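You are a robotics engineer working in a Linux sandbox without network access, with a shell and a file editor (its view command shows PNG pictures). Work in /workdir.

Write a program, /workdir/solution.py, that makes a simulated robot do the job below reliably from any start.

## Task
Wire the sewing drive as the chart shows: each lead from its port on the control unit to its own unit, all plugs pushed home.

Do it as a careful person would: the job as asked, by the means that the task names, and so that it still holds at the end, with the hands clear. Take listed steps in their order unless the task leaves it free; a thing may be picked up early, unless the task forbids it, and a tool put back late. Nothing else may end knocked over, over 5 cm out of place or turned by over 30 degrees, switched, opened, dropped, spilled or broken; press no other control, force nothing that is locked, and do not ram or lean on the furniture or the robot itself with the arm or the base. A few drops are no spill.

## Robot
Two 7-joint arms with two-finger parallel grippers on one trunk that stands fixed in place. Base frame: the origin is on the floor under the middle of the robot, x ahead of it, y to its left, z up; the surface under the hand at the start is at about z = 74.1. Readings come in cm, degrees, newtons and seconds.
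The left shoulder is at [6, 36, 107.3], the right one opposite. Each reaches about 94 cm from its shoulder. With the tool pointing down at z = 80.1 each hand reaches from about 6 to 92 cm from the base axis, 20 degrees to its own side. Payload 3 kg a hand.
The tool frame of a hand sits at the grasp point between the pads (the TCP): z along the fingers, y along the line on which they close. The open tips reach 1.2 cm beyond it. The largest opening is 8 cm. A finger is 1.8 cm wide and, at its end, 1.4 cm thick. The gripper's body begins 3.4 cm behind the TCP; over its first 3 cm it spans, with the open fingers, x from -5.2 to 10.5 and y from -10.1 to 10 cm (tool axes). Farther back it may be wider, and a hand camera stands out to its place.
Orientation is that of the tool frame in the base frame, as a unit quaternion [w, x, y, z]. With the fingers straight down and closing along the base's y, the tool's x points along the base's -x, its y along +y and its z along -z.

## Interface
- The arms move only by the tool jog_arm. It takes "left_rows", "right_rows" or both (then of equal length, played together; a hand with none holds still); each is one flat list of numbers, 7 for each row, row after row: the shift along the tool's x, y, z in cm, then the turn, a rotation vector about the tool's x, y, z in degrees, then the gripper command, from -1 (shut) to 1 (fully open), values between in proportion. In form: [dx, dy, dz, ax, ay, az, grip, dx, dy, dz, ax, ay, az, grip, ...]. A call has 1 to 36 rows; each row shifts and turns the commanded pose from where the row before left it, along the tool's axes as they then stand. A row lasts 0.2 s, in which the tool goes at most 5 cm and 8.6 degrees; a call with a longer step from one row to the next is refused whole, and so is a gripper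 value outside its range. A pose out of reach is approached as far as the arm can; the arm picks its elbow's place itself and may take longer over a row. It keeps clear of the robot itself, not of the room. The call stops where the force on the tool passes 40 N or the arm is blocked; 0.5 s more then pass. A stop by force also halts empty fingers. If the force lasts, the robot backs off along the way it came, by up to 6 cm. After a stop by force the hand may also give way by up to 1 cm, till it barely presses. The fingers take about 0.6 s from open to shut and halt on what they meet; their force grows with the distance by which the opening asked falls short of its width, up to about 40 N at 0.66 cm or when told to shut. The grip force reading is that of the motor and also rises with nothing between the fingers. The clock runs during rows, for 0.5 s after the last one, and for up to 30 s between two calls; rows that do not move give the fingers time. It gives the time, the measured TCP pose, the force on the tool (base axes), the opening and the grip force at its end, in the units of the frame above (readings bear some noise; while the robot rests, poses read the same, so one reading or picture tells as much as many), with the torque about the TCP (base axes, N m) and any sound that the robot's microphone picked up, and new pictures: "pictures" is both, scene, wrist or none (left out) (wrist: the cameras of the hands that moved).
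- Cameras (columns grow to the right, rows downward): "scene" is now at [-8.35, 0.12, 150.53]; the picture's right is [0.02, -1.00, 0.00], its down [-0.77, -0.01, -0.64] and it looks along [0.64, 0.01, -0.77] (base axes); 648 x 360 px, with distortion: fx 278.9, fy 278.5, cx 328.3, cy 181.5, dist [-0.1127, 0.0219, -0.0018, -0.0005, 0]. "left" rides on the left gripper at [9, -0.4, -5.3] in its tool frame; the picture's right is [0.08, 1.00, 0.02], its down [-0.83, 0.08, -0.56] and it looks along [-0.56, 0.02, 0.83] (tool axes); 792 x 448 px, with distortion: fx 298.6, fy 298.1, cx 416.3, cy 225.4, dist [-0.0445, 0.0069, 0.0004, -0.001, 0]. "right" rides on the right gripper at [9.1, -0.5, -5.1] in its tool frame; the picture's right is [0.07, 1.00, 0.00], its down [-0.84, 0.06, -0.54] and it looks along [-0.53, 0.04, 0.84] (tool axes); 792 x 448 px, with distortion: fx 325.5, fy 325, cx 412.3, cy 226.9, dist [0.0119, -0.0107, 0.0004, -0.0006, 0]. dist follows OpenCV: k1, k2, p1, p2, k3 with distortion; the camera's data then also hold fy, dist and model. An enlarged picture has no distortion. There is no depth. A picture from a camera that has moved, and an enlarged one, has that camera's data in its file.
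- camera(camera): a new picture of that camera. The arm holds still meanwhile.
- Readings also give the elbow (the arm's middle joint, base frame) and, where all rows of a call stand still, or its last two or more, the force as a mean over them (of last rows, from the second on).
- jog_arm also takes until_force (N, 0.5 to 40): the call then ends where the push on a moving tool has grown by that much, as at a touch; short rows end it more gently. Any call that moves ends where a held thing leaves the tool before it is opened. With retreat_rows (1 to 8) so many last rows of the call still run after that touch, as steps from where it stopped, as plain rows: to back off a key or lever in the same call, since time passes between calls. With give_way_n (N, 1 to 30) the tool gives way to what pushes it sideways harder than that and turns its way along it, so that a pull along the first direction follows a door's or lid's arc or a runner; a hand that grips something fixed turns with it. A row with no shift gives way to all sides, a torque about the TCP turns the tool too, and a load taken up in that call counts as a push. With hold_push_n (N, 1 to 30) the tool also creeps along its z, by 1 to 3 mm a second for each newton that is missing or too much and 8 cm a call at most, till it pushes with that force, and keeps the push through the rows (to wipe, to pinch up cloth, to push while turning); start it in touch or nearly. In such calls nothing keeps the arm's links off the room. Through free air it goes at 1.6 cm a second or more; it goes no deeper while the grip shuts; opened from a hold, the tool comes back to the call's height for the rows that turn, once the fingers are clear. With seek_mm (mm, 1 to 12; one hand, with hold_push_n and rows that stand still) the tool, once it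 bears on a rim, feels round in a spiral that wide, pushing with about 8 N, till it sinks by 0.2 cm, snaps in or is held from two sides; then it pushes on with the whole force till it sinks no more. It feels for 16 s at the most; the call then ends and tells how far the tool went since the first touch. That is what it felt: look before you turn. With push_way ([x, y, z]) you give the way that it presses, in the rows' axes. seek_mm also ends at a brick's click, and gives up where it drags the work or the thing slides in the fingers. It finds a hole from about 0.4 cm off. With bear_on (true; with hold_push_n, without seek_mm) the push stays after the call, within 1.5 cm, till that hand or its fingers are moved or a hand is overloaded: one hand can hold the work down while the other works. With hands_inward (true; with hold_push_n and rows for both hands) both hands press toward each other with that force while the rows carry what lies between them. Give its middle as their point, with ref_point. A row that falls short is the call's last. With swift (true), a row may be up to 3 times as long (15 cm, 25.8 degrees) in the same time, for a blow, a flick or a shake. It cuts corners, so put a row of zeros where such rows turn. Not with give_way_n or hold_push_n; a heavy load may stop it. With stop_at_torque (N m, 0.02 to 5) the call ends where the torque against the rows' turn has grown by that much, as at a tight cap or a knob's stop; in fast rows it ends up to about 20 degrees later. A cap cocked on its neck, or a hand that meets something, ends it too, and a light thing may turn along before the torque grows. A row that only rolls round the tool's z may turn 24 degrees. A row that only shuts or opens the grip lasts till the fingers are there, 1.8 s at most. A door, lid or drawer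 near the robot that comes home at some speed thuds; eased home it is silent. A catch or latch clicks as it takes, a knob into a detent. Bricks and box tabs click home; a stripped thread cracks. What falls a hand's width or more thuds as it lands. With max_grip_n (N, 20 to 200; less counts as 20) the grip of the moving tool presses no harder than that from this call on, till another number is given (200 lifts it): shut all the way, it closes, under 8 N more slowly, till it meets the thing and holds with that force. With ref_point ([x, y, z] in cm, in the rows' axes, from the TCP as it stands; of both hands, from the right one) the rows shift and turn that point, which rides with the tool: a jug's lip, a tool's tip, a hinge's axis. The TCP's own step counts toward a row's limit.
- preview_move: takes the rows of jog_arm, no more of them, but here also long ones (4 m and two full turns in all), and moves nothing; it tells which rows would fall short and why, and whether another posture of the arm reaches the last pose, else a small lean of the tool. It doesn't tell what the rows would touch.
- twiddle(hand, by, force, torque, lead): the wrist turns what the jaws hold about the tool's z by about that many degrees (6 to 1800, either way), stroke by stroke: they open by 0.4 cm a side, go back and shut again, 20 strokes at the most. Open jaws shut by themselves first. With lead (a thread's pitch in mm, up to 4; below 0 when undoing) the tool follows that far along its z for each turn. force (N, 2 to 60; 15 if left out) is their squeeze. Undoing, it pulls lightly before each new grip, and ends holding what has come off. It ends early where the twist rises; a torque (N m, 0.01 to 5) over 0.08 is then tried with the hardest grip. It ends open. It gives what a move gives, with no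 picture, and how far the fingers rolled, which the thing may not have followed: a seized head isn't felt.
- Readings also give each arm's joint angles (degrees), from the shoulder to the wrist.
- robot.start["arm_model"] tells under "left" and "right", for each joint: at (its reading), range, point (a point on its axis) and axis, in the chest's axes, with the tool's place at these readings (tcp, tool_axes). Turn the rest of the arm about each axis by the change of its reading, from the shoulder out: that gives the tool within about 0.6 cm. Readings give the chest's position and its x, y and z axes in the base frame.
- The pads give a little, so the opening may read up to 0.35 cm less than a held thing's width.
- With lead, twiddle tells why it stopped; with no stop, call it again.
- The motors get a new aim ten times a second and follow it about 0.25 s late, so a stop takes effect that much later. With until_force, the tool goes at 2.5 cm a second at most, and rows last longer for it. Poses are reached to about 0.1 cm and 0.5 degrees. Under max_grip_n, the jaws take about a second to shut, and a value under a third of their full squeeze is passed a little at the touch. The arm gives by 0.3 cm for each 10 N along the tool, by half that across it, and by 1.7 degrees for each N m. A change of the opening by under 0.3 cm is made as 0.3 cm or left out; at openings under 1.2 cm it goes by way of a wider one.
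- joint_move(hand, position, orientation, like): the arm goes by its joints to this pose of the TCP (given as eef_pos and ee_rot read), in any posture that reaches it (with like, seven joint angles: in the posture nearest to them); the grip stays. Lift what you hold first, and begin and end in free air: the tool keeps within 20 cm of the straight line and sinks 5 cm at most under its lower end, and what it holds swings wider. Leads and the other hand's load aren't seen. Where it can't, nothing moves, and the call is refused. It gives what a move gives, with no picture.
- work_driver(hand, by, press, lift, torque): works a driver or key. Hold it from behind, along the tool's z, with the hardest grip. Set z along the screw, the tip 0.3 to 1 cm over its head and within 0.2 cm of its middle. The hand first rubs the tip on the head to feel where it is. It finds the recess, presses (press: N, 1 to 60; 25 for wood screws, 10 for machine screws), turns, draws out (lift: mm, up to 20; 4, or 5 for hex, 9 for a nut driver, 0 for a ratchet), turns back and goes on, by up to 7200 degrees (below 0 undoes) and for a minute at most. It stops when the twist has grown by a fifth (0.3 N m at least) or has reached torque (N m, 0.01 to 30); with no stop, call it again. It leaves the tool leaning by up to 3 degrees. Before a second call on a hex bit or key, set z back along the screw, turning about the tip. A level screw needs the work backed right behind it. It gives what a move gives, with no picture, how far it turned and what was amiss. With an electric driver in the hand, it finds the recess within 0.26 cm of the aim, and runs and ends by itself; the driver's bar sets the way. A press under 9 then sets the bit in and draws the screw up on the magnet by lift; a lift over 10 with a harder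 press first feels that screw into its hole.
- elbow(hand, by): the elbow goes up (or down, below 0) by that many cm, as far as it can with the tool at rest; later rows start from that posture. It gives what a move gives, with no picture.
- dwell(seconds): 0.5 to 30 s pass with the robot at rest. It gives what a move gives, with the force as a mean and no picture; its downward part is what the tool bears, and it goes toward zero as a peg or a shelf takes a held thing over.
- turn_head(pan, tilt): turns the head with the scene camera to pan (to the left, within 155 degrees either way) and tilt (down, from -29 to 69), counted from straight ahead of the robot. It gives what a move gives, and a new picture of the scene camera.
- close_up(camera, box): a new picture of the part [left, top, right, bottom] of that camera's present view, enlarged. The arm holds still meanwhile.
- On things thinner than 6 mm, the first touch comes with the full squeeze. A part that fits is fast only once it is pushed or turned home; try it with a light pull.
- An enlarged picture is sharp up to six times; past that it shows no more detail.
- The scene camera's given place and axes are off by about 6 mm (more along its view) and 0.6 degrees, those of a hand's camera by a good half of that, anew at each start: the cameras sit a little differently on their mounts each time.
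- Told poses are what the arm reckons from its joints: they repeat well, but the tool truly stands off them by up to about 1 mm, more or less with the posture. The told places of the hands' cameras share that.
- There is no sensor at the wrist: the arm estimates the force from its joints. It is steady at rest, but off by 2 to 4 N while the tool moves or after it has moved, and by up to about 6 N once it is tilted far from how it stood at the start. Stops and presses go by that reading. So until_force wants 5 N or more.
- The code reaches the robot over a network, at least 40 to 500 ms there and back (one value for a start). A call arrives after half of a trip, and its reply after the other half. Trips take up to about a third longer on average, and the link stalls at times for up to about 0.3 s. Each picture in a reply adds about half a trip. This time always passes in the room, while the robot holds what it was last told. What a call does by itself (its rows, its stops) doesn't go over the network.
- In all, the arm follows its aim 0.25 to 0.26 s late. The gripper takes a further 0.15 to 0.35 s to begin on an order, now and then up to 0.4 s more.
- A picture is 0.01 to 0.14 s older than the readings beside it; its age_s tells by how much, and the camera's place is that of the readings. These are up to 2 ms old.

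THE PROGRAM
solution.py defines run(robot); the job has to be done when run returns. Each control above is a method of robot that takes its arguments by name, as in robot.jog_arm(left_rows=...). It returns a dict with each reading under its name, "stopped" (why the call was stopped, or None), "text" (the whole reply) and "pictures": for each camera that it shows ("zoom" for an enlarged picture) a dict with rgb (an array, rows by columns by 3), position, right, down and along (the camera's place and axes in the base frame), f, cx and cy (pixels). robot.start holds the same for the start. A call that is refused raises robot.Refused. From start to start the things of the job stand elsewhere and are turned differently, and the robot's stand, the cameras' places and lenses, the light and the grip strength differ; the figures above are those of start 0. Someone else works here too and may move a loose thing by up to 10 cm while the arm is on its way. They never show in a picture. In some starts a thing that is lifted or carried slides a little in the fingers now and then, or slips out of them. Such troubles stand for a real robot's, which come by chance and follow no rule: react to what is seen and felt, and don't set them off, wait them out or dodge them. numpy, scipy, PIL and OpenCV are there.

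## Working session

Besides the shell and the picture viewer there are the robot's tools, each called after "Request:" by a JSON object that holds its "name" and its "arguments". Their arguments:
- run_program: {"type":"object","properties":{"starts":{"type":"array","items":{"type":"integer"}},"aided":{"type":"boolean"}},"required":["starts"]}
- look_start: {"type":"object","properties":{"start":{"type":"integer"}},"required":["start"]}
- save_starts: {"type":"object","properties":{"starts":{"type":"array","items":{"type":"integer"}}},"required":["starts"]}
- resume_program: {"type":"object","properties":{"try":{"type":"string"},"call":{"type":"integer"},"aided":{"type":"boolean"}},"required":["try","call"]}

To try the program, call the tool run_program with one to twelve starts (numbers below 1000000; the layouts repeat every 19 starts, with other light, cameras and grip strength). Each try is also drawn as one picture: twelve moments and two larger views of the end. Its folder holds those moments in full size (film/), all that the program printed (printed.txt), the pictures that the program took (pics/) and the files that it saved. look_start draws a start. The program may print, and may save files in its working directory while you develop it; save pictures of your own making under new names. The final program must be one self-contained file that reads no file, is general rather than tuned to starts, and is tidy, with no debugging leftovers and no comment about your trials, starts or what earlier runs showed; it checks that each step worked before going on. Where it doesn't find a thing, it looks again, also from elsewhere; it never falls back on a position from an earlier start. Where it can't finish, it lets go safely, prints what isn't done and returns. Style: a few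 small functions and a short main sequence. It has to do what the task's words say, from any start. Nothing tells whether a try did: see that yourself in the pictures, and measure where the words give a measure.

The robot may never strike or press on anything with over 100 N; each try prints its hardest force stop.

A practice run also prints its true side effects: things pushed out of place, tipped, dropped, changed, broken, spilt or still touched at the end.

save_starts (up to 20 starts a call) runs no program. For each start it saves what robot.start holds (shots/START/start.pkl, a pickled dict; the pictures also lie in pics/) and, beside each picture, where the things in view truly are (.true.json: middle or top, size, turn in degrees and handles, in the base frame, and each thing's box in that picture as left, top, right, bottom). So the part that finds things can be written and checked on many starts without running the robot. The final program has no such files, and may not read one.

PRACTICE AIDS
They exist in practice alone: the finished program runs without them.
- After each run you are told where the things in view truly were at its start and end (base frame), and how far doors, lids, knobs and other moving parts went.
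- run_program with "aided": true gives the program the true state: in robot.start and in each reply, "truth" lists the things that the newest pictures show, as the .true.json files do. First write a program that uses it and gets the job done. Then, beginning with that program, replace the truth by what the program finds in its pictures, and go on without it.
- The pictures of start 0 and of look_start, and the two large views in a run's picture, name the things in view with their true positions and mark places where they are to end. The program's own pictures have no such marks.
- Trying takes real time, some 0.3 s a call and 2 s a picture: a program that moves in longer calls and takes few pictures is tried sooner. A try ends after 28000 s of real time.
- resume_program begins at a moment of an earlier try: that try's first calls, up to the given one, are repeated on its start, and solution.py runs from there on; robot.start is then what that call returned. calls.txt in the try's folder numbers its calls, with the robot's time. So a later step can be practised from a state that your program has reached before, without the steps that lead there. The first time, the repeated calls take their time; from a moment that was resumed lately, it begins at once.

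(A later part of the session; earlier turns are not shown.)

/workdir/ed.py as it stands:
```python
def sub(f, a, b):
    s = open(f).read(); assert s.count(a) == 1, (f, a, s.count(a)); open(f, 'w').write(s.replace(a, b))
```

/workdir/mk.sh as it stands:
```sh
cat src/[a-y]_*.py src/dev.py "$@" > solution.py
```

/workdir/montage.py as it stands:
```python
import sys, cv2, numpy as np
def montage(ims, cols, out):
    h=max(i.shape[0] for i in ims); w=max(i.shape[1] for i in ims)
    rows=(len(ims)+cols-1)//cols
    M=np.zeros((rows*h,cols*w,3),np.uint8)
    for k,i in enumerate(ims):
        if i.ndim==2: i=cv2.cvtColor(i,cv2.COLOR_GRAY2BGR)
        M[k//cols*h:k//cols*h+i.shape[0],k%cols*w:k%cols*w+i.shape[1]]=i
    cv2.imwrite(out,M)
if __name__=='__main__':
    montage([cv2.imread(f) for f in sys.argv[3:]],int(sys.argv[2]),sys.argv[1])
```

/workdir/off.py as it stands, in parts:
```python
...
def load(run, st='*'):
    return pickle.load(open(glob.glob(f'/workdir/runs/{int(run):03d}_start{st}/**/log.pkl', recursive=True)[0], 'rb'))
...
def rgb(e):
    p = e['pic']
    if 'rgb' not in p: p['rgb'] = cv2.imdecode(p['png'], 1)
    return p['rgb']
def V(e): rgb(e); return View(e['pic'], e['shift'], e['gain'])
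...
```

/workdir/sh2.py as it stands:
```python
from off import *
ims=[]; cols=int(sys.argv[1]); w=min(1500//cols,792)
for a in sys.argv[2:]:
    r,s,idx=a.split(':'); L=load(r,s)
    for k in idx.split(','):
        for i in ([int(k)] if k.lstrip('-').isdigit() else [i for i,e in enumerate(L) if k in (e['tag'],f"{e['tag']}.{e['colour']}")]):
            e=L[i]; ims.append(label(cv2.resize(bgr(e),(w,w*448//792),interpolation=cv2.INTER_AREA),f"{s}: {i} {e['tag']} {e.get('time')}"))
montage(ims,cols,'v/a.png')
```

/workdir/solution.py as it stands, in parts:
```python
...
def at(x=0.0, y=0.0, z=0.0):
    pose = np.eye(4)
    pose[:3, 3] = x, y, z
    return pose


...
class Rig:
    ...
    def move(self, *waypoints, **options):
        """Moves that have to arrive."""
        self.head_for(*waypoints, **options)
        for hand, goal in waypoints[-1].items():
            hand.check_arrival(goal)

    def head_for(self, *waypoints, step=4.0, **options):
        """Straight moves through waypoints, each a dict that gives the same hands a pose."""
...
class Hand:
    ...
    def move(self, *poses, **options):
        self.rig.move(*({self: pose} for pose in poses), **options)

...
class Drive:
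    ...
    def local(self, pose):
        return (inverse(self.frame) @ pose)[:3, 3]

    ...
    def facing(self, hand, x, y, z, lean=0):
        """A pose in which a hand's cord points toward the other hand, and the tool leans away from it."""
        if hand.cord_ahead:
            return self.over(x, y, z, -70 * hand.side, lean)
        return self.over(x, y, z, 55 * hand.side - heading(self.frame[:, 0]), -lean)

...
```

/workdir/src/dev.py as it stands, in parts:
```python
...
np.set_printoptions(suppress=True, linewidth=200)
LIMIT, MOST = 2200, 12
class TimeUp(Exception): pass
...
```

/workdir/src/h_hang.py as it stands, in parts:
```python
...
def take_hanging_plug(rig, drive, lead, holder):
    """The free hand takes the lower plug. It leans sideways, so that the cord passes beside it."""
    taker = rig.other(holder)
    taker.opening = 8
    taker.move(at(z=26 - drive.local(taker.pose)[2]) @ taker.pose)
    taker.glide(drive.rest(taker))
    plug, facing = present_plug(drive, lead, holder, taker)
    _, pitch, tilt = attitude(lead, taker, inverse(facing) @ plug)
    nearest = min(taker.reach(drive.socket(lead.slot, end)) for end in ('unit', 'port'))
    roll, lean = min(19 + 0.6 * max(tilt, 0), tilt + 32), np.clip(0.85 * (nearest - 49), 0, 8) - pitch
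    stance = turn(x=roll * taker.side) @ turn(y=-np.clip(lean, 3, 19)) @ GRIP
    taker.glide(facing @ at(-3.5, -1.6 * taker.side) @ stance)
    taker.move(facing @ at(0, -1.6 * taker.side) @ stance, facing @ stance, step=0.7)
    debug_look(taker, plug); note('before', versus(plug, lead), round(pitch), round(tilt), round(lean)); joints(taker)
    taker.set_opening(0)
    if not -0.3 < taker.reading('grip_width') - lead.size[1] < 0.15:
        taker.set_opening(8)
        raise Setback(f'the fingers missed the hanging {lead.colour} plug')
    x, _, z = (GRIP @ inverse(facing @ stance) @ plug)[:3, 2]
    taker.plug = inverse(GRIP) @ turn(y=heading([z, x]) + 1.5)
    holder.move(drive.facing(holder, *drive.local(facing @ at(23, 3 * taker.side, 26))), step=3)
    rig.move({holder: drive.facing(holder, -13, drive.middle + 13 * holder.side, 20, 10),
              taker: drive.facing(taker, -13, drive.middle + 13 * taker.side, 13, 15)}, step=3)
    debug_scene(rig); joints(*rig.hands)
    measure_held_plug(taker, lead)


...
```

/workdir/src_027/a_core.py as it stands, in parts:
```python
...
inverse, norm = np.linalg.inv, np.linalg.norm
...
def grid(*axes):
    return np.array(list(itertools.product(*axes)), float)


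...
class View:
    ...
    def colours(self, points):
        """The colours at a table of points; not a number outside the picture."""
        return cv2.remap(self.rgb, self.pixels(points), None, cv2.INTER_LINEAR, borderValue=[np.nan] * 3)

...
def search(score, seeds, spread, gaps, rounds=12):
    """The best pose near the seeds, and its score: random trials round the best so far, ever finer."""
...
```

```bash
cd /workdir && kill -- -$(cat /tmp/bash_jobs.1000/a3f5206b39ac/pid); python - <<'E'
from ed import sub
sub('src/h_hang.py',"    holder.move(drive.facing(holder, *drive.local(facing @ at(23, 3 * taker.side, 26))), step=3)","    rig.head_for({holder: drive.facing(holder, *drive.local(facing @ at(23, 3 * taker.side, 26)))}, step=3)")
sub('src/dev.py',"LIMIT, MOST = 2200, 12","LIMIT, MOST = 2400, 14")
E
./mk.sh && python -m pyflakes solution.py 2>/dev/null | head; timeout 100 python -W ignore mock.py 0.2 2 | tail -3 | cut -c1-200; cp -r src src_030
```

```text
0 9 0 ['Not done: the drive or its chart was not found, so no lead is plugged in.'] 
1 864 5 [] 
never called: ['shows_cord_on_port', 'gaps_in', 'blobs', 'lying_plugs', 'upright_bars', 'read_chart', 'on_chart', 'unplug', 'save_log', 'save_log']
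```

Request:
{"name": "run_program", "arguments": {"starts": [34,35,37,38,20,23,24,25,26,28,31,33], "aided": true}}

```text
start 34: the program ran to its end; ended at 1256 s after 705 calls; force stops 0; side effects: none; picture: runs/030_start34/film.png
truly, at the start (base frame, cm): red lead middle [44.0, -41.7, 74.9]; red plug middle [48.8, -29.8, 75.1], turned -14.0 degrees; red plug middle [51.0, -34.9, 75.1], turned 8.0 degrees; green lead middle [42.5, 0.3, 74.6]; green plug middle [43.3, -11.4, 75.1], turned 13.0 degrees; green plug middle [47.8, -11.4, 75.1], turned 23.0 degrees; yellow lead middle [36.0, 26.4, 74.6]; yellow plug middle [37.5, 13.5, 75.1], turned 24.0 degrees; yellow plug middle [41.4, 16.4, 75.1], turned 1.0 degrees; blue lead middle [51.2, 27.7, 74.6]; blue plug middle [46.9, 15.8, 75.1], turned 0.0 degrees; blue plug middle [54.7, 15.5, 75.1], turned 0.0 degrees; white lead middle [43.2, -36.3, 74.8]; white plug middle [38.4, -25.0, 75.1], turned 2.0 degrees; white plug middle [43.5, -24.7, 75.1], turned 41.0 degrees
truly, at the end (base frame, cm): red lead middle [59.4, 11.2, 83.3]; red plug middle [60.0, 23.6, 80.8], turned 96.0 degrees; red plug middle [54.3, 3.4, 81.2], turned 17.0 degrees; green lead middle [61.3, 3.3, 84.2]; green plug middle [54.2, -0.8, 81.0], turned -89.0 degrees; green plug middle [60.2, 12.6, 80.0], turned -89.0 degrees; yellow lead middle [61.9, -1.0, 81.3]; yellow plug middle [63.5, -4.8, 82.1], turned -89.0 degrees; yellow plug middle [54.3, -4.9, 81.0], turned -89.0 degrees; blue lead middle [64.6, -14.0, 84.3]; blue plug middle [54.4, -9.1, 81.0], turned -89.0 degrees; blue plug middle [60.7, -23.3, 79.0], turned -89.0 degrees; white lead middle [57.8, -24.2, 81.9]; white plug middle [54.3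, -13.3, 81.3], turned 61.0 degrees; white plug middle [60.5, -34.9, 79.6], turned 75.0 degrees

start 35: the program ran to its end; ended at 2063 s after 1052 calls; force stops 0; side effects: none; picture: runs/030_start35/film.png
truly, at the start (base frame, cm): red lead middle [51.6, -40.1, 74.3]; red plug middle [47.8, -28.3, 74.6], turned 27.0 degrees; red plug middle [52.3, -29.0, 74.6], turned 16.0 degrees; green lead middle [41.2, 3.3, 74.3]; green plug middle [42.5, -5.4, 74.6], turned 18.0 degrees; green plug middle [45.4, -7.2, 74.6], turned 4.0 degrees; yellow lead middle [35.1, 26.1, 74.3]; yellow plug middle [35.2, 15.8, 74.6], turned 20.0 degrees; yellow plug middle [39.4, 13.6, 74.6], turned 17.0 degrees; blue lead middle [51.0, 21.0, 74.3]; blue plug middle [44.2, 14.4, 74.6], turned 2.0 degrees; blue plug middle [49.9, 6.6, 74.6], turned -12.0 degrees; white lead middle [47.2, -35.7, 74.5]; white plug middle [40.3, -27.0, 74.6], turned 22.0 degrees; white plug middle [45.2, -23.0, 74.6], turned 14.0 degrees; wiring chart middle [86.6, 22.3, 87.2], turned -80.0 degrees
truly, at the end (base frame, cm): red lead middle [61.7, 8.4, 83.2]; red plug middle [53.1, -1.5, 80.0], turned 87.0 degrees; red plug middle [57.5, 20.2, 79.6], turned 105.0 degrees; green lead middle [59.8, -0.3, 80.5]; green plug middle [53.5, -5.2, 79.9], turned -84.0 degrees; green plug middle [58.6, 9.3, 79.0], turned -84.0 degrees; yellow lead middle [61.7, -5.2, 80.9]; yellow plug middle [63.8, -7.8, 80.8], turned -83.0 degrees; yellow plug middle [53.9, -8.8, 79.9], turned -83.0 degrees; blue lead middle [64.8, -16.3, 83.1]; blue plug middle [54.3, -12.5, 79.9], turned -84.0 degrees; blue plug middle [62.4, -26.5, 78.0], turned -84.0 degrees; white lead middle [60.3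, -24.9, 81.2]; white plug middle [54.6, -16.1, 80.0], turned 174.0 degrees; white plug middle [63.9, -37.9, 78.6], turned 86.0 degrees
Setback: the hanging white plug is not to be seen.
Setback: the hanging white plug is not to be seen.
Setback: the hanging white plug is not to be seen.
Setback: the hanging white plug is not to be seen.
Setback: the hanging white plug is not to be seen.
Setback: the hanging white plug is not to be seen.
Setback: the hanging white plug is not to be seen.

start 37: the simulator could not run this start; take another

start 38: the program ran to its end; ended at 1386 s after 780 calls; force stops 1, the hardest at 40 N; side effects: none; picture: runs/030_start38/film.png
truly, at the start (base frame, cm): red lead middle [61.5, -37.4, 74.4]; red plug middle [59.1, -26.1, 74.8], turned 21.0 degrees; red plug middle [67.7, -26.3, 74.8], turned -31.0 degrees; green lead middle [52.0, 8.7, 74.4]; green plug middle [52.1, -1.3, 74.8], turned 2.0 degrees; green plug middle [55.4, -2.3, 74.8], turned 7.0 degrees; yellow lead middle [51.7, 30.4, 74.5]; yellow plug middle [48.1, 19.1, 74.8], turned 2.0 degrees; yellow plug middle [52.3, 18.1, 74.8], turned -8.0 degrees; blue lead middle [58.7, 27.2, 74.6]; blue plug middle [59.5, 17.5, 74.8], turned -14.0 degrees; blue plug middle [60.2, 14.5, 74.8], turned -14.0 degrees; white lead middle [45.7, -33.0, 74.4]; white plug middle [45.7, -22.3, 74.8], turned -24.0 degrees; white plug middle [48.8, -20.7, 74.8], turned -6.0 degrees; wiring chart middle [92.4, 19.0, 87.2], turned -78.0 degrees
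truly, at the end (base frame, cm): red lead middle [73.3, 15.4, 83.6]; red plug middle [63.7, 6.6, 80.4], turned 114.0 degrees; red plug middle [70.6, 27.5, 79.9], turned 79.0 degrees; green lead middle [73.5, 7.5, 83.6]; green plug middle [70.4, 16.4, 79.2], turned -91.0 degrees; green plug middle [63.6, 2.9, 80.2], turned -91.0 degrees; yellow lead middle [73.0, 4.2, 83.3]; yellow plug middle [63.6, -0.9, 80.2], turned -91.0 degrees; yellow plug middle [73.3, -1.1, 81.2], turned -91.0 degrees; blue lead middle [73.1, -9.9, 83.9]; blue plug middle [63.5, -4.7, 80.2], turned -91.0 degrees; blue plug middle [69.7, -19.5, 78.3], turned -91.0 degrees; white lead middle [72.6, -18.4, 84.4]; white plug middle [69.6, -31.0, 78.9], turned 81.0 degrees; white plug middle [63.5, -8.5, 80.4], turned 97.0 degrees
Setback: the hanging blue plug is not to be seen.
Setback: the hanging blue plug is not to be seen.
Setback: the hanging blue plug is not to be seen.
Setback: the hanging blue plug is not to be seen.

start 20: the program ran to its end; ended at 1414 s after 698 calls; force stops 0; side effects: none; picture: runs/030_start20/film.png
truly, at the start (base frame, cm): red lead middle [71.3, -41.0, 74.7]; red plug middle [63.3, -34.2, 75.0], turned 49.0 degrees; red plug middle [66.1, -29.2, 75.0], turned 26.0 degrees; green lead middle [54.3, 4.3, 74.7]; green plug middle [54.5, -8.1, 75.0], turned -4.0 degrees; green plug middle [59.3, -5.8, 75.0], turned 10.0 degrees; yellow lead middle [58.0, 27.4, 74.7]; yellow plug middle [56.1, 15.4, 75.0], turned 6.0 degrees; yellow plug middle [64.7, 16.3, 75.0], turned 20.0 degrees; blue lead middle [81.9, 12.7, 78.0]; blue plug middle [73.8, 3.7, 75.0], turned -10.0 degrees; blue plug middle [84.4, 3.3, 75.0], turned 15.0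 degrees; white lead middle [51.5, -39.4, 74.7]; white plug middle [50.0, -26.8, 75.0], turned 0.0 degrees; white plug middle [55.7, -28.9, 75.0], turned -9.0 degrees
truly, at the end (base frame, cm): red lead middle [79.3, 8.3, 83.7]; red plug middle [69.8, -0.4, 80.4], turned 94.0 degrees; red plug middle [76.6, 20.7, 80.0], turned 93.0 degrees; green lead middle [76.2, 0.7, 80.8]; green plug middle [69.7, -4.1, 80.3], turned -90.0 degrees; green plug middle [76.5, 9.7, 79.3], turned -90.0 degrees; yellow lead middle [79.0, -2.8, 82.7]; yellow plug middle [69.7, -7.7, 80.3], turned -91.0 degrees; yellow plug middle [79.6, -7.9, 81.2], turned -90.0 degrees; blue lead middle [76.6, -17.4, 79.4]; blue plug middle [69.6, -11.4, 80.3], turned 90.0 degrees; blue plug middle [76.0, -26.3, 78.4], turned 90.0 degrees; white lead middle [77.2, -26.0, 82.3]; white plug middle [69.6, -15.1, 80.4], turned 99.0 degrees; white plug middle [76.1, -37.8, 79.0], turned 19.0 degrees

start 23: the program ran to its end; ended at 1221 s after 688 calls; force stops 0; side effects: none; picture: runs/030_start23/film.png
truly, at the start (base frame, cm): red lead middle [51.7, -33.3, 73.4]; red plug middle [53.2, -21.3, 73.8], turned -19.0 degrees; red plug middle [57.8, -22.9, 73.8], turned -19.0 degrees; green lead middle [49.2, -0.1, 73.4]; green plug middle [40.2, -7.1, 73.8], turned -42.0 degrees; green plug middle [41.9, -10.8, 73.8], turned -41.0 degrees; yellow lead middle [47.9, 28.5, 73.5]; yellow plug middle [52.5, 17.8, 73.8], turned 37.0 degrees; yellow plug middle [46.2, 16.8, 73.8], turned -10.0 degrees; blue lead middle [59.3, 26.7, 73.4]; blue plug middle [56.2, 13.3, 73.8], turned -13.0 degrees; blue plug middle [63.2, 16.5, 73.8], turned -3.0 degrees; white lead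 middle [50.0, -40.7, 73.5]; white plug middle [41.8, -32.6, 73.8], turned 40.0 degrees; white plug middle [46.1, -28.8, 73.8], turned 43.0 degrees; wiring chart middle [97.0, 21.4, 85.6], turned -104.0 degrees
truly, at the end (base frame, cm): red lead middle [71.4, 11.2, 83.4]; red plug middle [61.1, 3.7, 79.7], turned 72.0 degrees; red plug middle [69.5, 23.4, 79.2], turned 88.0 degrees; green lead middle [68.2, 2.8, 82.0]; green plug middle [60.6, -0.2, 79.5], turned -96.0 degrees; green plug middle [68.3, 12.5, 78.5], turned -97.0 degrees; yellow lead middle [68.7, -1.2, 80.1]; yellow plug middle [69.6, -5.2, 80.6], turned -96.0 degrees; yellow plug middle [60.2, -4.1, 79.5], turned -97.0 degrees; blue lead middle [69.2, -14.4, 82.7]; blue plug middle [59.8, -8.2, 79.5], turned -96.0 degrees; blue plug middle [64.3, -23.3, 77.5], turned -97.0 degrees; white lead middle [63.5, -24.2, 81.2]; white plug middle [59.4, -12.2, 79.7], turned 92.0 degrees; white plug middle [63.0, -34.7, 78.2], turned 9.0 degrees
Setback: the right hand did not get there.

start 24: the program ran to its end; ended at 1443 s after 797 calls; force stops 3, the hardest at 52 N; side effects: none; picture: runs/030_start24/film.png
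truly, at the start (base frame, cm): red lead middle [46.8, -25.5, 74.5]; red plug middle [47.2, -11.8, 74.9], turned -9.0 degrees; red plug middle [54.7, -17.3, 74.9], turned -14.0 degrees; green lead middle [39.0, 13.1, 74.5]; green plug middle [35.6, 3.6, 74.9], turned -28.0 degrees; green plug middle [39.9, 1.3, 74.9], turned -29.0 degrees; yellow lead middle [34.6, 37.2, 74.5]; yellow plug middle [31.1, 25.8, 74.9], turned -10.0 degrees; yellow plug middle [36.2, 24.8, 74.9], turned 12.0 degrees; blue lead middle [44.4, 35.0, 74.5]; blue plug middle [44.6, 21.9, 74.9], turned 2.0 degrees; blue plug middle [47.8, 24.4, 74.9], turned -1.0 degrees; white lead middle [37.3, -23.9, 74.5]; white plug middle [33.7, -13.4, 74.9], turned 1.0 degrees; white plug middle [37.7, -11.1, 74.9], turned 5.0 degrees; wiring chart middle [78.1, 40.5, 88.4], turned -96.0 degrees
truly, at the end (base frame, cm): red lead middle [58.4, 24.2, 82.2]; red plug middle [50.1, 14.6, 80.9], turned 99.0 degrees; red plug middle [55.1, 35.3, 80.4], turned 99.0 degrees; green lead middle [59.9, 17.4, 83.4]; green plug middle [55.8, 24.3, 79.7], turned -86.0 degrees; green plug middle [50.3, 10.6, 80.7], turned -87.0 degrees; yellow lead middle [59.7, 1.3, 84.0]; yellow plug middle [59.9, 7.1, 81.8], turned -87.0 degrees; yellow plug middle [50.6, 6.5, 80.7], turned -88.0 degrees; blue lead middle [57.8, -2.3, 80.8]; blue plug middle [57.8, -11.6, 78.7], turned -87.0 degrees; blue plug middle [50.8, 2.4, 80.7], turned -87.0 degrees; white lead middle [57.0, -12.5, 82.4]; white plug middle [51.0, -1.7, 80.9], turned 100.0 degrees; white plug middle [58.3, -23.1, 79.3], turned 29.0 degrees; wiring chart middle [78.1, 40.5, 88.4], turned -96.0 degrees
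Setback: stopped in row 6 (left hand): the force on the tool passed its limit at 52 N (the readings are from after the stop) (hand on the other arm); the commanded pose is now the measured one.
Setback: stopped in row 2 (left hand): the force on the tool passed its limit at 50 N (the readings are from after the stop) (hand on the other arm); the commanded pose is now the measured one.
Setback: stopped in row 1 (left hand): the force on the tool passed its limit at 42 N (the readings are from after the stop) (hand on the other arm); the commanded pose is now the measured one.

start 25: the simulator could not run this start; take another

start 26: the program ran to its end; ended at 2060 s after 1090 calls; force stops 0; side effects: drive white lead b is still touched; picture: runs/030_start26/film.png
truly, at the start (base frame, cm): red lead middle [43.0, -40.7, 75.3]; red plug middle [49.7, -30.2, 75.6], turned -56.0 degrees; red plug middle [51.5, -34.4, 75.6], turned -35.0 degrees; green lead middle [42.5, -4.2, 75.2]; green plug middle [44.5, -5.7, 75.6], turned 12.0 degrees; green plug middle [48.3, -15.2, 75.6], turned -6.0 degrees; yellow lead middle [44.3, 22.5, 75.3]; yellow plug middle [39.9, 10.1, 75.6], turned -12.0 degrees; yellow plug middle [44.8, 11.9, 75.6], turned -19.0 degrees; blue lead middle [48.2, 18.1, 75.2]; blue plug middle [42.4, 7.9, 75.6], turned -3.0 degrees; blue plug middle [51.7, 5.2, 75.6], turned 10.0 degrees; white lead middle [43.1, -32.1, 75.2]; white plug middle [42.0, -20.6, 75.6], turned -12.0 degrees; white plug middle [43.9, -20.6, 75.6], turned 12.0 degrees
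truly, at the end (base frame, cm): red lead middle [63.1, 5.0, 83.2]; red plug middle [64.0, 16.2, 80.4], turned 78.0 degrees; red plug middle [56.0, -4.6, 80.9], turned 41.0 degrees; green lead middle [61.2, -4.3, 79.6]; green plug middle [55.9, -8.2, 80.7], turned -93.0 degrees; green plug middle [63.4, 5.2, 79.8], turned -94.0 degrees; yellow lead middle [63.4, -9.8, 81.7]; yellow plug middle [65.6, -12.5, 81.7], turned -93.0 degrees; yellow plug middle [55.6, -11.8, 80.8], turned -93.0 degrees; blue lead middle [65.3, -21.4, 83.8]; blue plug middle [55.5, -15.5, 80.8], turned -93.0 degrees; blue plug middle [61.1, -30.7, 78.9], turned -93.0 degrees; white lead middle [46.3, -34.8, 105.7]; white plug middle [47.7, -34.2, 86.5], turned 38.0 degrees; white plug middle [46.0, -40.2, 121.1], turned -175.0 degrees
Setback: the hanging white plug is not to be seen.
Setback: the hanging white plug is not to be seen.
Setback: the hanging white plug is not to be seen.
Setback: the hanging white plug is not to be seen.
Setback: the hanging white plug is not to be seen.
Setback: the hanging white plug is not to be seen.
Setback: the hanging white plug is not to be seen.
Setback: the hanging white plug is not to be seen.
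Setback: the hanging white plug is not to be seen.
Setback: the hanging white plug is not to be seen.
Setback: the hanging white plug is not to be seen.
Setback: the hanging white plug is not to be seen.
Setback: the hanging white plug is not to be seen.
Setback: the hanging white plug is not to be seen.
Setback: the hanging white plug is not to be seen.
time up

start 28: the program ran to its end; ended at 2201 s after 1042 calls; force stops 0; side effects: drive white lead a is still touched; picture: runs/030_start28/film.png
truly, at the start (base frame, cm): red lead middle [57.9, -44.2, 74.4]; red plug middle [64.6, -32.5, 74.7], turned -46.0 degrees; red plug middle [68.2, -40.3, 74.7], turned -59.0 degrees; green lead middle [58.1, -9.9, 74.4]; green plug middle [53.2, -20.5, 74.7], turned -21.0 degrees; green plug middle [57.7, -22.2, 74.7], turned -21.0 degrees; yellow lead middle [60.6, 17.0, 74.5]; yellow plug middle [54.8, 4.9, 74.7], turned -18.0 degrees; yellow plug middle [59.2, 7.3, 74.8], turned -39.0 degrees; blue lead middle [65.4, 10.5, 74.4]; blue plug middle [62.0, -1.1, 74.7], turned -5.0 degrees; blue plug middle [66.8, -1.5, 74.7], turned -5.0 degrees; white lead middle [47.9, -49.5, 74.5]; white plug middle [53.3, -40.0, 74.7], turned -10.0 degrees; white plug middle [50.8, -38.1, 74.7], turned -20.0 degrees; wiring chart middle [101.4, 3.9, 87.6], turned -103.0 degrees
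truly, at the end (base frame, cm): red lead middle [76.9, -4.1, 83.7]; red plug middle [78.4, 9.1, 79.6], turned 92.0 degrees; red plug middle [69.6, -11.2, 80.2], turned 18.0 degrees; green lead middle [76.1, -10.3, 80.7]; green plug middle [69.1, -14.9, 79.9], turned -97.0 degrees; green plug middle [77.2, -1.8, 79.0], turned -96.0 degrees; yellow lead middle [77.0, -15.2, 80.5]; yellow plug middle [78.5, -19.6, 80.9], turned -96.0 degrees; yellow plug middle [68.6, -18.5, 80.0], turned -96.0 degrees; blue lead middle [71.3, -27.9, 82.4]; blue plug middle [73.1, -37.6, 78.1], turned -95.0 degrees; blue plug middle [68.3, -22.1, 79.9], turned -96.0 degrees; white lead middle [58.3, -32.8, 105.0]; white plug middle [58.0, -38.8, 119.5], turned -173.0 degrees; white plug middle [57.4, -32.9, 85.9], turned 14.0 degrees
Setback: the hanging white plug is not to be seen.
Setback: the hanging white plug is not to be seen.
Setback: the hanging white plug is not to be seen.
Setback: the left hand did not get there.
Setback: the hanging white plug is not to be seen.
Setback: the hanging white plug is not to be seen.
Setback: the hanging white plug is not to be seen.
Setback: the left hand did not get there.
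Setback: the hanging white plug is not to be seen.
Setback: the hanging white plug is not to be seen.
Setback: the hanging white plug is not to be seen.
Setback: the hanging white plug is not to be seen.
Setback: the hanging white plug is not to be seen.
Setback: the hanging white plug is not to be seen.
Setback: the hanging white plug is not to be seen.
time up

start 31: the program ran to its end; ended at 1790 s after 816 calls; force stops 0; side effects: none; picture: runs/030_start31/film.png
truly, at the start (base frame, cm): red lead middle [59.3, -37.9, 74.3]; red plug middle [55.3, -26.4, 74.8], turned 8.0 degrees; red plug middle [62.4, -25.7, 74.8], turned -10.0 degrees; green lead middle [52.2, 8.1, 74.3]; green plug middle [49.2, 1.5, 74.8], turned -33.0 degrees; green plug middle [53.2, -1.2, 74.8], turned -33.0 degrees; yellow lead middle [50.5, 31.0, 74.3]; yellow plug middle [49.8, 19.2, 74.8], turned 14.0 degrees; yellow plug middle [55.4, 19.0, 74.8], turned 15.0 degrees; blue lead middle [69.3, 33.0, 74.3]; blue plug middle [62.9, 22.8, 74.8], turned -29.0 degrees; blue plug middle [64.6, 21.6, 74.8], turned -24.0 degrees; white lead middle [55.5, -25.1, 74.4]; white plug middle [52.4, -16.6, 74.8], turned 52.0 degrees; white plug middle [49.7, -13.6, 74.8], turned 6.0 degrees
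truly, at the end (base frame, cm): red lead middle [71.1, 15.0, 83.0]; red plug middle [72.0, 26.2, 80.3], turned 85.0 degrees; red plug middle [64.7, 6.4, 80.8], turned 21.0 degrees; green lead middle [73.7, 7.7, 83.2]; green plug middle [71.3, 15.2, 79.6], turned -94.0 degrees; green plug middle [64.4, 2.4, 80.7], turned -94.0 degrees; yellow lead middle [72.0, 1.6, 80.9]; yellow plug middle [73.4, -2.3, 81.7], turned -93.0 degrees; yellow plug middle [64.2, -1.8, 80.7], turned -93.0 degrees; blue lead middle [70.9, -11.8, 80.7]; blue plug middle [63.9, -5.9, 80.7], turned 86.0 degrees; blue plug middle [69.1, -20.7, 78.5], turned 87.0 degrees; white lead middle [72.0, -20.2, 82.1]; white plug middle [68.1, -32.1, 79.3], turned 116.0 degrees; white plug middle [63.6, -10.1, 80.8], turned 62.0 degrees
Setback: the fingers missed the hanging blue plug.
Setback: the hanging blue plug is not to be seen.

start 33: the program ran to its end; ended at 1308 s after 759 calls; force stops 3, the hardest at 69 N; side effects: none; picture: runs/030_start33/film.png
truly, at the start (base frame, cm): red lead middle [37.9, -46.3, 74.7]; red plug middle [47.8, -36.6, 75.1], turned -59.0 degrees; red plug middle [47.3, -43.5, 75.1], turned -65.0 degrees; green lead middle [40.9, -8.8, 74.7]; green plug middle [39.0, -21.6, 75.1], turned -6.0 degrees; green plug middle [43.8, -19.6, 75.1], turned -10.0 degrees; yellow lead middle [39.8, 17.0, 74.7]; yellow plug middle [37.4, 6.6, 75.1], turned 8.0 degrees; yellow plug middle [39.7, 4.1, 75.1], turned -2.0 degrees; blue lead middle [55.0, 19.9, 74.8]; blue plug middle [45.8, 10.5, 75.1], turned -31.0 degrees; blue plug middle [54.7, 7.6, 75.2], turned -22.0 degrees; white lead middle [28.1, -46.5, 74.6]; white plug middle [33.5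, -35.1, 75.1], turned -31.0 degrees; white plug middle [35.9, -38.5, 75.1], turned -31.0 degrees; wiring chart middle [83.0, 11.5, 87.6], turned -100.0 degrees
truly, at the end (base frame, cm): red lead middle [60.0, -2.1, 82.0]; red plug middle [59.2, 10.7, 80.3], turned 83.0 degrees; red plug middle [50.8, -9.3, 80.8], turned 35.0 degrees; green lead middle [53.9, -7.6, 84.3]; green plug middle [50.4, -13.1, 80.6], turned -96.0 degrees; green plug middle [58.1, -0.2, 79.6], turned -97.0 degrees; yellow lead middle [59.5, -12.8, 82.8]; yellow plug middle [50.0, -17.0, 80.6], turned -96.0 degrees; yellow plug middle [59.6, -17.9, 81.6], turned -95.0 degrees; blue lead middle [59.2, -26.9, 83.8]; blue plug middle [49.7, -20.8, 80.6], turned -96.0 degrees; blue plug middle [54.6, -36.0, 78.7], turned -95.0 degrees; white lead middle [53.9, -34.8, 82.3]; white plug middle [49.3, -24.7, 80.8], turned 112.0 degrees; white plug middle [53.5, -47.5, 79.3], turned 91.0 degrees
Setback: the right hand did not get there.
Setback: stopped in row 5 (left hand): the force on the tool passed its limit at 69 N (the readings are from after the stop); the commanded pose is now the measured one.
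Setback: stopped in row 3 (left hand): the force on the tool passed its limit at 64 N (the readings are from after the stop) (hand on the other arm); the commanded pose is now the measured one.
Setback: stopped in row 3 (left hand): the force on the tool passed its limit at 64 N (the readings are from after the stop) (hand on the other arm); the commanded pose is now the measured one.
Setback: the hanging white plug is not to be seen.
```

```bash
cd /workdir; for s in 26 28 35; do echo == $s; awk '/LEAD white/{p=1} p' runs/030_start$s/notes.txt | grep -v "joints\|choice\|survey\|swing" | head -24 | cut -c1-150; done
```

```text
== 26
 926.0 LEAD white
 947.3 down 0.03 1.75 [ 0.  0. -1.]
 948.7 picked 0.42
 990.9 far 0.56 [-0.3 -0.9  1.5] [51. -2. -0.] #191 true [-0.02 -0.01 -0.17] tilt 2/2 yaw -44
 993.0 near [0.41 0.41 0.42 0.42] [133.  -1.   1.] #192 true [-0.02  0.04 -0.1 ] tilt 2/2 yaw 54
 999.9 before #196 true [-0.02  0.04 -0.1 ] tilt 2/2 yaw 54 -2 0 10
1007.7 held 0.49 1.2 [-0.02  0.07  0.04] [ 0. -2.  9.] #198 true [ 0.24 -0.12 -0.01] tilt 23/20 yaw 9
1112.1 far 0.28 [ 4.5 -0.3  5.4] [ 67. -19. -10.] #201 true [-1.08  5.3  -3.15] tilt 21/13 yaw -71
1116.6 near [0.21 0.16 0.16 0.16] [ 70. -59. -29.] #202 true [0.24 5.35 1.  ] tilt 63/13 yaw -73
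1116.6 SETBACK the hanging white plug is not to be seen ['take_hanging_plug:841', 'present_plug:824'] 
1158.9 far 0.25 [3.7 0.  2.4] [ 49. -15. -16.] #205 true [-1.7   3.21 -0.6 ] tilt 21/13 yaw -53
1162.0 near [0.18 0.2  0.2  0.17] [127. -66.  18.] #206 true [2.02 2.02 2.65] tilt 67/13 yaw 48
1162.0 SETBACK the hanging white plug is not to be seen ['take_hanging_plug:841', 'present_plug:824'] 
1201.7 far 0.29 [ 4.4 -0.4  4.9] [116. -11.   9.] #209 true [ 3.29  3.59 -3.17] tilt 14/13 yaw 60
1205.0 near [0.2  0.2  0.2  0.19] [153. -10.  16.] #210 true [ 4.92  1.79 -2.48] tilt 19/13 yaw 23
1205.0 SETBACK the hanging white plug is not to be seen ['take_hanging_plug:841', 'present_plug:824'] 
1248.2 LEAD white
1268.8 down 0.1 2.4408210197529367 [-0. -0. -1.]
1270.4 picked 1.15
1312.1 far 0.48 [ 1.9 -3.1  2.1] [ 50. -12.   0.] #222 true [ 0.08 -0.04  0.03] tilt 12/13 yaw -82
1314.4 near [0.49 0.49 0.5  0.49] [130.  -2.  11.] #223 true [-0.12 -0.15 -0.03] tilt 12/13 yaw 19
1322.4 before #227 true [-0.12 -0.15 -0.03] tilt 12/13 yaw 19 -9 7 12
1331.5 held 0.46 1.2 [0.04 0.04 0.02] [ 0. -1.  4.] #229 true [ 0.17 -0.05  0.08] tilt 17/13 yaw -39
1378.5 far 0.35 [1.6 1.3 1.9] [-15.   9. -53.] #232 true [-0.38 -0.24 -0.04] tilt 53/36 yaw 55
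== 28
1012.5 LEAD white
1027.1 STOP jog_arm stopped in row 16 (right hand): the force on the tool changed by as much as was asked; the commanded pose now lies on the row's li
1031.2 sweep 0.045796647988122496
1036.0 swept 0.022368255636037955
1062.3 down 0.09 1.75 [ 0.  0. -1.]
1064.2 picked 0.48
1109.0 far 0.6 [-0.8  1.   1.5] [-52.   7.  -2.] #198 true [ 0.03  0.02 -0.06] tilt 7/7 yaw 26
1112.3 near [0.55 0.53 0.54 0.54] [-53.   7.  -2.] #199 true [ 0.05  0.01 -0.07] tilt 7/7 yaw 28
1120.2 before #203 true [ 0.05  0.01 -0.07] tilt 7/7 yaw 28 -6 3 14
1162.4 held 0.35 1.2 [ 0.02  0.04 -0.02] [-0.  0.  9.] #205 true [ 0.12 -0.04 -0.01] tilt 22/20 yaw -19
1215.3 far 0.29 [3.8 4.4 3.7] [ 73. -51. -35.] #208 true [-4.53  3.72  2.36] tilt 59/18 yaw -43
1218.8 near [0.25 0.24 0.25 0.24] [-145.   24.   65.] #209 true [5.49 0.09 2.93] tilt 67/18 yaw -4
1218.8 SETBACK the hanging white plug is not to be seen ['take_hanging_plug:841', 'present_plug:824'] 
1262.3 far 0.28 [5.  3.  3.3] [ 43. -27. -54.] #212 true [-4.9   2.26  3.34] tilt 58/18 yaw -13
1265.4 near [0.27 0.28 0.28 0.28] [-159.  -15.   66.] #213 true [4.13 1.9  3.35] tilt 67/18 yaw 8
1265.4 SETBACK the hanging white plug is not to be seen ['take_hanging_plug:841', 'present_plug:824'] 
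1308.0 far 0.29 [ 3.1 -0.8  6.3] [79. -9. -5.] #216 true [-0.22  3.82 -5.53] tilt 10/19 yaw -50
1311.9 near [0.15 0.17 0.15 0.15] [132. -62.  25.] #217 true [2.75 6.28 0.12] tilt 65/19 yaw 77
1311.9 SETBACK the hanging white plug is not to be seen ['take_hanging_plug:841', 'present_plug:824'] 
1347.0 STOP jog_arm stopped in row 33 (left hand): the force on the tool changed by as much as was asked; the commanded pose now lies on the row's lin
1380.4 LEAD white
1397.4 STOP jog_arm stopped in row 14 (right hand): the force on the tool changed by as much as was asked; the commanded pose now lies on the row's li
1401.2 sweep 0.4348727487774046
1406.7 swept 0.0808631874675229
== 35
 768.1 LEAD white
 791.9 down 0.07 2.450571991926233 [-0.  0. -1.]
 793.6 picked 1.17
 838.8 far 0.54 [-0.3  0.8  0.8] [83. -2. -1.] #150 true [-0.24 -0.01 -0.03] tilt 2/3 yaw 89
 841.2 near [0.44 0.44 0.44 0.44] [172.  -1.   2.] #151 true [-0.01  0.22 -0.03] tilt 2/3 yaw -0
 848.6 before #155 true [-0.01  0.22 -0.03] tilt 2/3 yaw -0 -2 1 10
 857.3 held 0.39 1.22 [-0.05  0.02 -0.01] [ 0. -1.  9.] #157 true [ 0.09 -0.11  0.04] tilt 22/20 yaw -7
 902.6 far 0.27 [ 4.7 -3.4  5.3] [70.  0. -2.] #160 true [ 3.54  5.38 -3.95] tilt 2/12 yaw 57
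 905.0 near [0.12 0.12 0.12 0.12] [47.  6.  3.] #161 true [ 1.74  5.74 -4.49] tilt 7/12 yaw 80
 905.0 SETBACK the hanging white plug is not to be seen ['take_hanging_plug:841', 'present_plug:824'] 
 942.8 far 0.29 [ 4.5 -4.8  5.2] [71. -5. -4.] #164 true [ 5.03  5.87 -3.51] tilt 6/12 yaw 57
 945.4 near [0.22 0.23 0.2  0.21] [105. -22.   5.] #165 true [ 7.2   2.88 -2.25] tilt 22/12 yaw 23
 945.4 SETBACK the hanging white plug is not to be seen ['take_hanging_plug:841', 'present_plug:824'] 
 983.0 far 0.29 [0.6 1.7 3.3] [ -9.  31. -46.] #168 true [-0.99 -0.74 -1.46] tilt 53/12 yaw -43
 985.3 near [0.29 0.28 0.28 0.29] [148. -40.  34.] #169 true [ 0.58  1.06 -1.58] tilt 51/12 yaw -20
 985.3 SETBACK the hanging white plug is not to be seen ['take_hanging_plug:841', 'present_plug:824'] 
1018.3 UNLIKE [-135.   53.  133.  163.  -40.   66.   37.] [-69.   7.  68. 164. -19.  59.  21.] [-21. -42.  23. 165.  19.  56.  -8.]
1033.6 LEAD red
1058.9 down 0.03 2.450571991926233 [-0.  0. -1.]
1060.7 picked 1.15
1139.0 far 0.79 [-0.2  0.2  0.9] [87. -4.  4.] #181 true [-0.19  0.01 -0.06] tilt 6/5 yaw -86
1142.0 near [0.81 0.82 0.81 0.81] [146.   3.   5.] #182 true [-0.09  0.17 -0.06] tilt 5/5 yaw 36
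1150.5 before #186 true [-0.09  0.17 -0.06] tilt 5/5 yaw 36 -2 -5 6
1159.6 held 0.46 1.22 [-0.08  0.1  -0.04] [-0.  1.  5.] #188 true [ 0.25 -0.18  0.01] tilt 18/16 yaw 8
```

```bash
cd /workdir && python sh2.py 3 30:26:197,200,201 30:28:204,207,208 30:35:156,159,160 30:26:231,232,233
```

```text
(no output)
```

View /workdir/v/a.png

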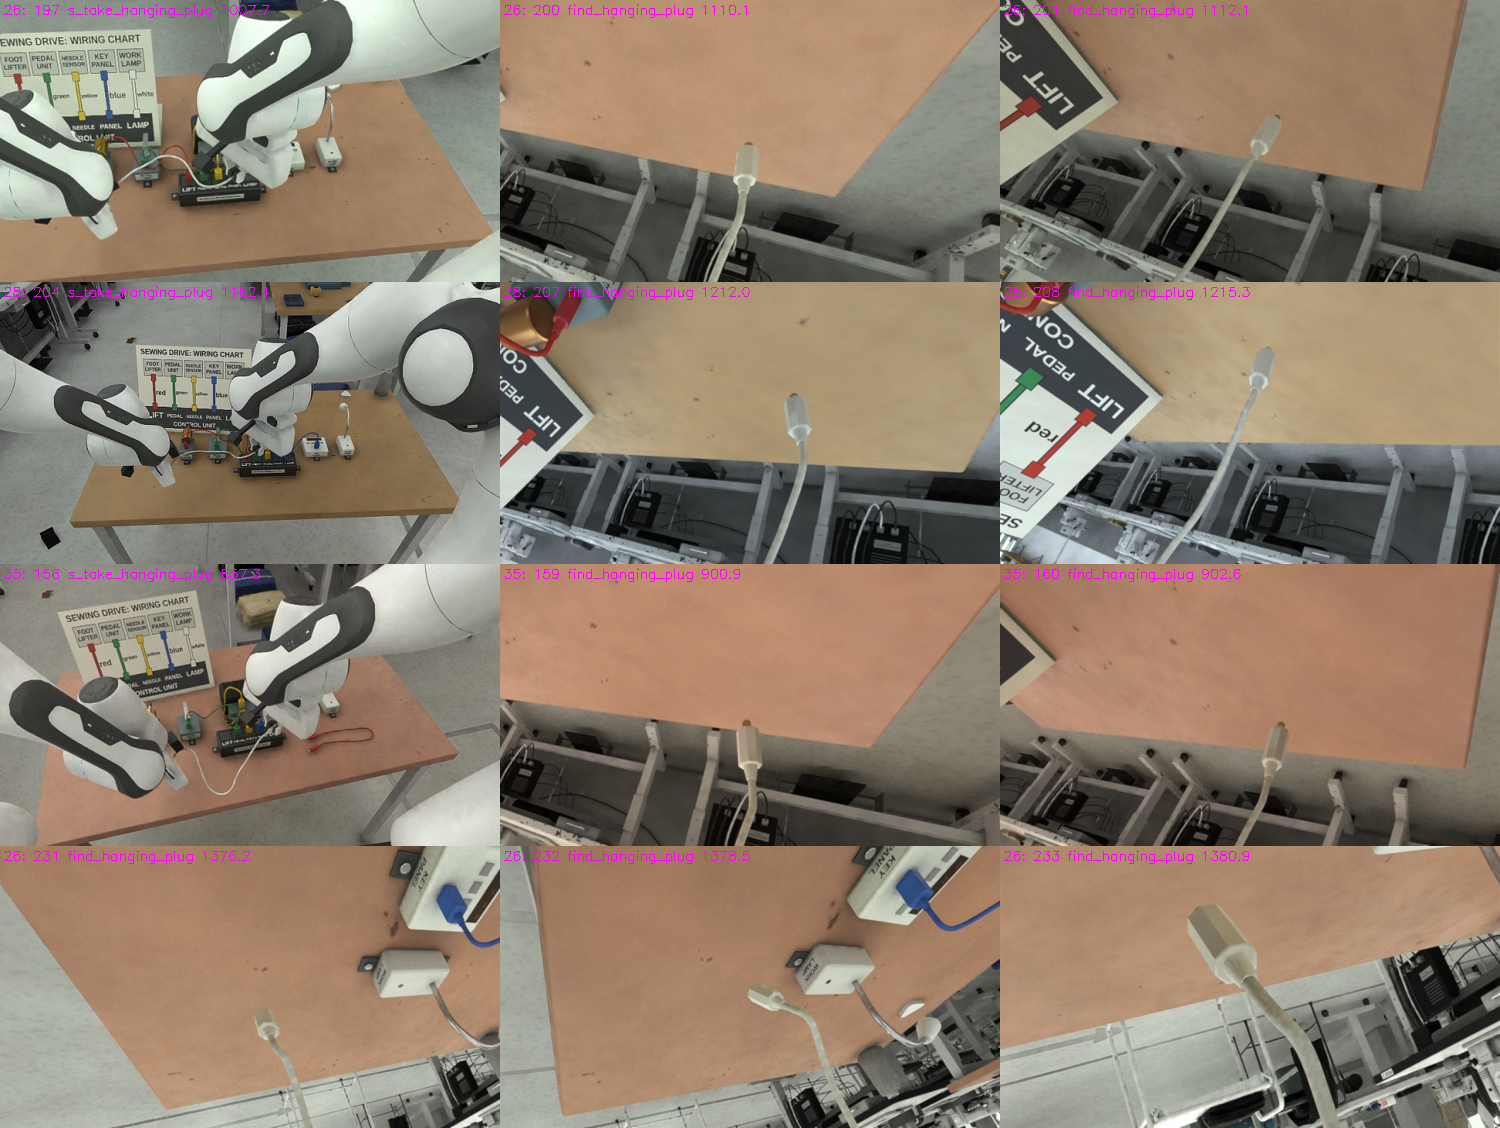

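```bash
cd /workdir && cat > t_wh.py <<'E'
from off import *
import re
C=[]
for f in sorted(glob.glob('runs/0[23][067]_start*/notes.txt')):
    run,st=int(f[5:8]),int(f[14:-10])
    if run<26: continue
    N=open(f).read().split('\n'); L=load(run,st); k=float([l for l in N if "['red'" in l][0].split(']')[1].split()[0]); n=0
    for l in N:
        m=re.search(r' far ([\d.]+) .*#(\d+)',l)
        if m and L[int(m[2])]['colour']=='white':
            i=int(m[2]); ex=L[i]['place']; T=[[t for t in L[j]['truth'] if t['name']=='white plug' and norm(t['centre']-ex[:3,3])<9] for j in (i-1,i)]
            if not all(T) or norm(np.subtract(T[0][0]['centre'],T[1][0]['centre']))>.4 or n>=5: continue
            n+=1; C.append((run,st,i,k,[dict(L[j],pic=dict(L[j]['pic'])) for j in (i-1,i,i+1)],T[1][0],float(m[1])))
pickle.dump(C,open('white.pkl','wb')); print(len(C)); last=None
for run,st,i,k,E,t,s in C:
    if (run,st)==last and s>.35: continue
    last=run,st; o=[]
    for e in E[:2]:
        v=V(e); c=np.nanmedian(v.colours((t['centre']+grid([-.2,.2],[-.2,.2],[-.4,.4]))[None])[0],0); b=np.nanmedian(v.rgb[:100].reshape(-1,3),0)
        o+=[cv2.cvtColor(np.float32([[c,b]]),cv2.COLOR_RGB2HSV)[0]*[1,100,1]]
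    print(run,st,i,s,np.ravel(o).round().astype(int),e['gain'].round(2))
E
python t_wh.py
```

```text
68
26 0 184 0.47 [ 30  13 191  33  40 184  31  11 191  32  40 195] [1.07 1.   0.94]
26 17 226 0.69 [ 33  12 156  44  65 123  33  11 172  44  63 143] [1.02 1.01 0.97]
26 3 148 0.67 [ 27  10 193  32  41 142  36   9 167  35  40 152] [0.97 1.01 1.02]
26 3 158 0.22 [ 28  18 141  38  36 168  28  16 161  37  36 185] [0.94 1.03 1.03]
26 5 287 0.61 [ 30  11 166  29  34 135  31  13 137  30  34 129] [0.99 0.98 1.03]
26 9 189 0.64 [ 28  11 155  35  50 135  28  14 141  35  53 118] [0.93 1.02 1.06]
27 1 282 0.59 [ 35  16 145  34  54 169  33  14 149  34  58 163] [1.15 0.96 0.92]
27 10 218 0.53 [ 32  13 150  33  40 150  33  11 163  33  40 166] [1.   1.01 0.99]
27 11 207 0.66 [ 29  12 133  38  44 105  31  12 142  36  42 107] [0.99 1.   1.01]
27 12 241 0.55 [ 33  11 176  18  37 149  32  15 164  18  36 157] [1.06 0.96 0.99]
27 12 251 0.21 [ 29  28 145  21  33 167  33  19 161  21  33 179] [1.03 0.97 1.  ]
27 12 255 0.19 [ 29  27 148  21  33 173  34  19 145  21  33 163] [1.03 0.97 1.  ]
27 12 258 0.2 [ 30  24 149  21  33 174  38  18 168  21  33 186] [1.03 0.97 1.  ]
27 12 271 0.2 [ 34  19 152  21  33 175  28  26 151  21  33 177] [1.03 0.97 1.  ]
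27 2 195 0.64 [ 32  13 229  16  46 216  32  12 190  16  46 201] [0.98 0.97 1.05]
27 6 182 0.65 [ 35   9 164  41  61 120  31   7 172  42  61 119] [0.99 0.99 1.02]
27 6 223 0.29 [ 31  17 130  43  54 153  34  14 150  42  53 152] [0.96 1.   1.04]
27 6 227 0.29 [ 32  18 122  42  54 142  34  14 145  42  53 151] [0.96 1.   1.04]
27 6 233 0.31 [ 31  17 127  43  54 149  33  14 153  42  53 160] [0.96 1.   1.04]
27 7 310 0.65 [ 30  12 186  31  42 166  30  10 175  31  43 166] [1.06 0.99 0.96]
27 7 320 0.27 [ 28  20 167  29  39 207  29  16 167  30  38 198] [1.05 0.98 0.97]
27 7 324 0.28 [ 28  20 167  29  39 211  31  16 175  29  39 204] [1.05 0.98 0.97]
27 7 330 0.26 [ 27  19 166  29  39 209  31  16 168  30  38 199] [1.05 0.98 0.97]
27 7 338 0.27 [ 27  17 161  29  39 203  30  15 174  30  38 205] [1.05 0.98 0.97]
30 20 197 0.6 [ 31  13 163  20  39 134  34  14 165  20  39 145] [1.05 1.02 0.93]
30 23 148 0.68 [ 29  12 154  34  57 147  31  11 166  34  56 151] [1.03 0.95 1.03]
30 24 209 0.67 [ 35  13 182  43  42 124  38  12 162  44  43 124] [0.96 0.95 1.11]
30 26 191 0.56 [ 34  13 151  20  38 150  35  11 166  20  39 160] [1.01 0.97 1.02]
30 26 201 0.28 [ 33  16 167  20  36 186  32  11 148  21  36 158] [1.01 0.96 1.03]
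30 26 205 0.25 [ 33  15 159  20  36 173  31  13 158  20  36 169] [1.01 0.96 1.03]
30 26 209 0.29 [ 33  15 162  20  36 180  31  13 164  21  36 179] [1.01 0.96 1.03]
30 28 198 0.6 [ 31  15 132  29  44 126  25  11 139  28  44 122] [1.06 0.99 0.96]
30 28 208 0.29 [ 30  17 161  31  39 183  30  17 165  30  39 190] [1.08 0.98 0.95]
30 28 212 0.28 [ 29  16 155  31  39 181  30  16 158  31  39 183] [1.08 0.98 0.95]
30 28 216 0.29 [ 30  16 146  31  39 170  31  17 145  30  39 165] [1.08 0.98 0.95]
30 31 225 0.64 [ 26  12 131  38  51 126  30  14 147  38  52 132] [0.99 0.99 1.02]
30 33 195 0.27 [ 33  16 163  37  40 170  33  14 168  37  40 168] [0.98 0.98 1.04]
30 34 60 0.6 [ 36  16 159  22  36 133  33  15 160  21  38 123] [1.   0.98 1.02]
30 35 150 0.54 [ 29  13 159  17  38 157  31  14 151  18  37 155] [1.03 0.97 1.  ]
30 35 160 0.27 [ 29  15 145  18  33 177  26  19 122  18  33 162] [0.95 0.98 1.08]
30 35 164 0.29 [ 27  17 137  18  33 173  27  16 125  19  32 175] [0.95 0.98 1.08]
30 35 168 0.29 [ 25  17 146  18  33 182  27  17 128  19  32 173] [0.95 0.98 1.08]
30 35 222 0.28 [ 28  18 136  18  33 169  27  18 129  19  33 185] [0.95 0.98 1.08]
30 38 210 0.51 [ 30  13 136  31  52 173  27  12 156  31  53 181] [1.03 0.96 1.01]
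```

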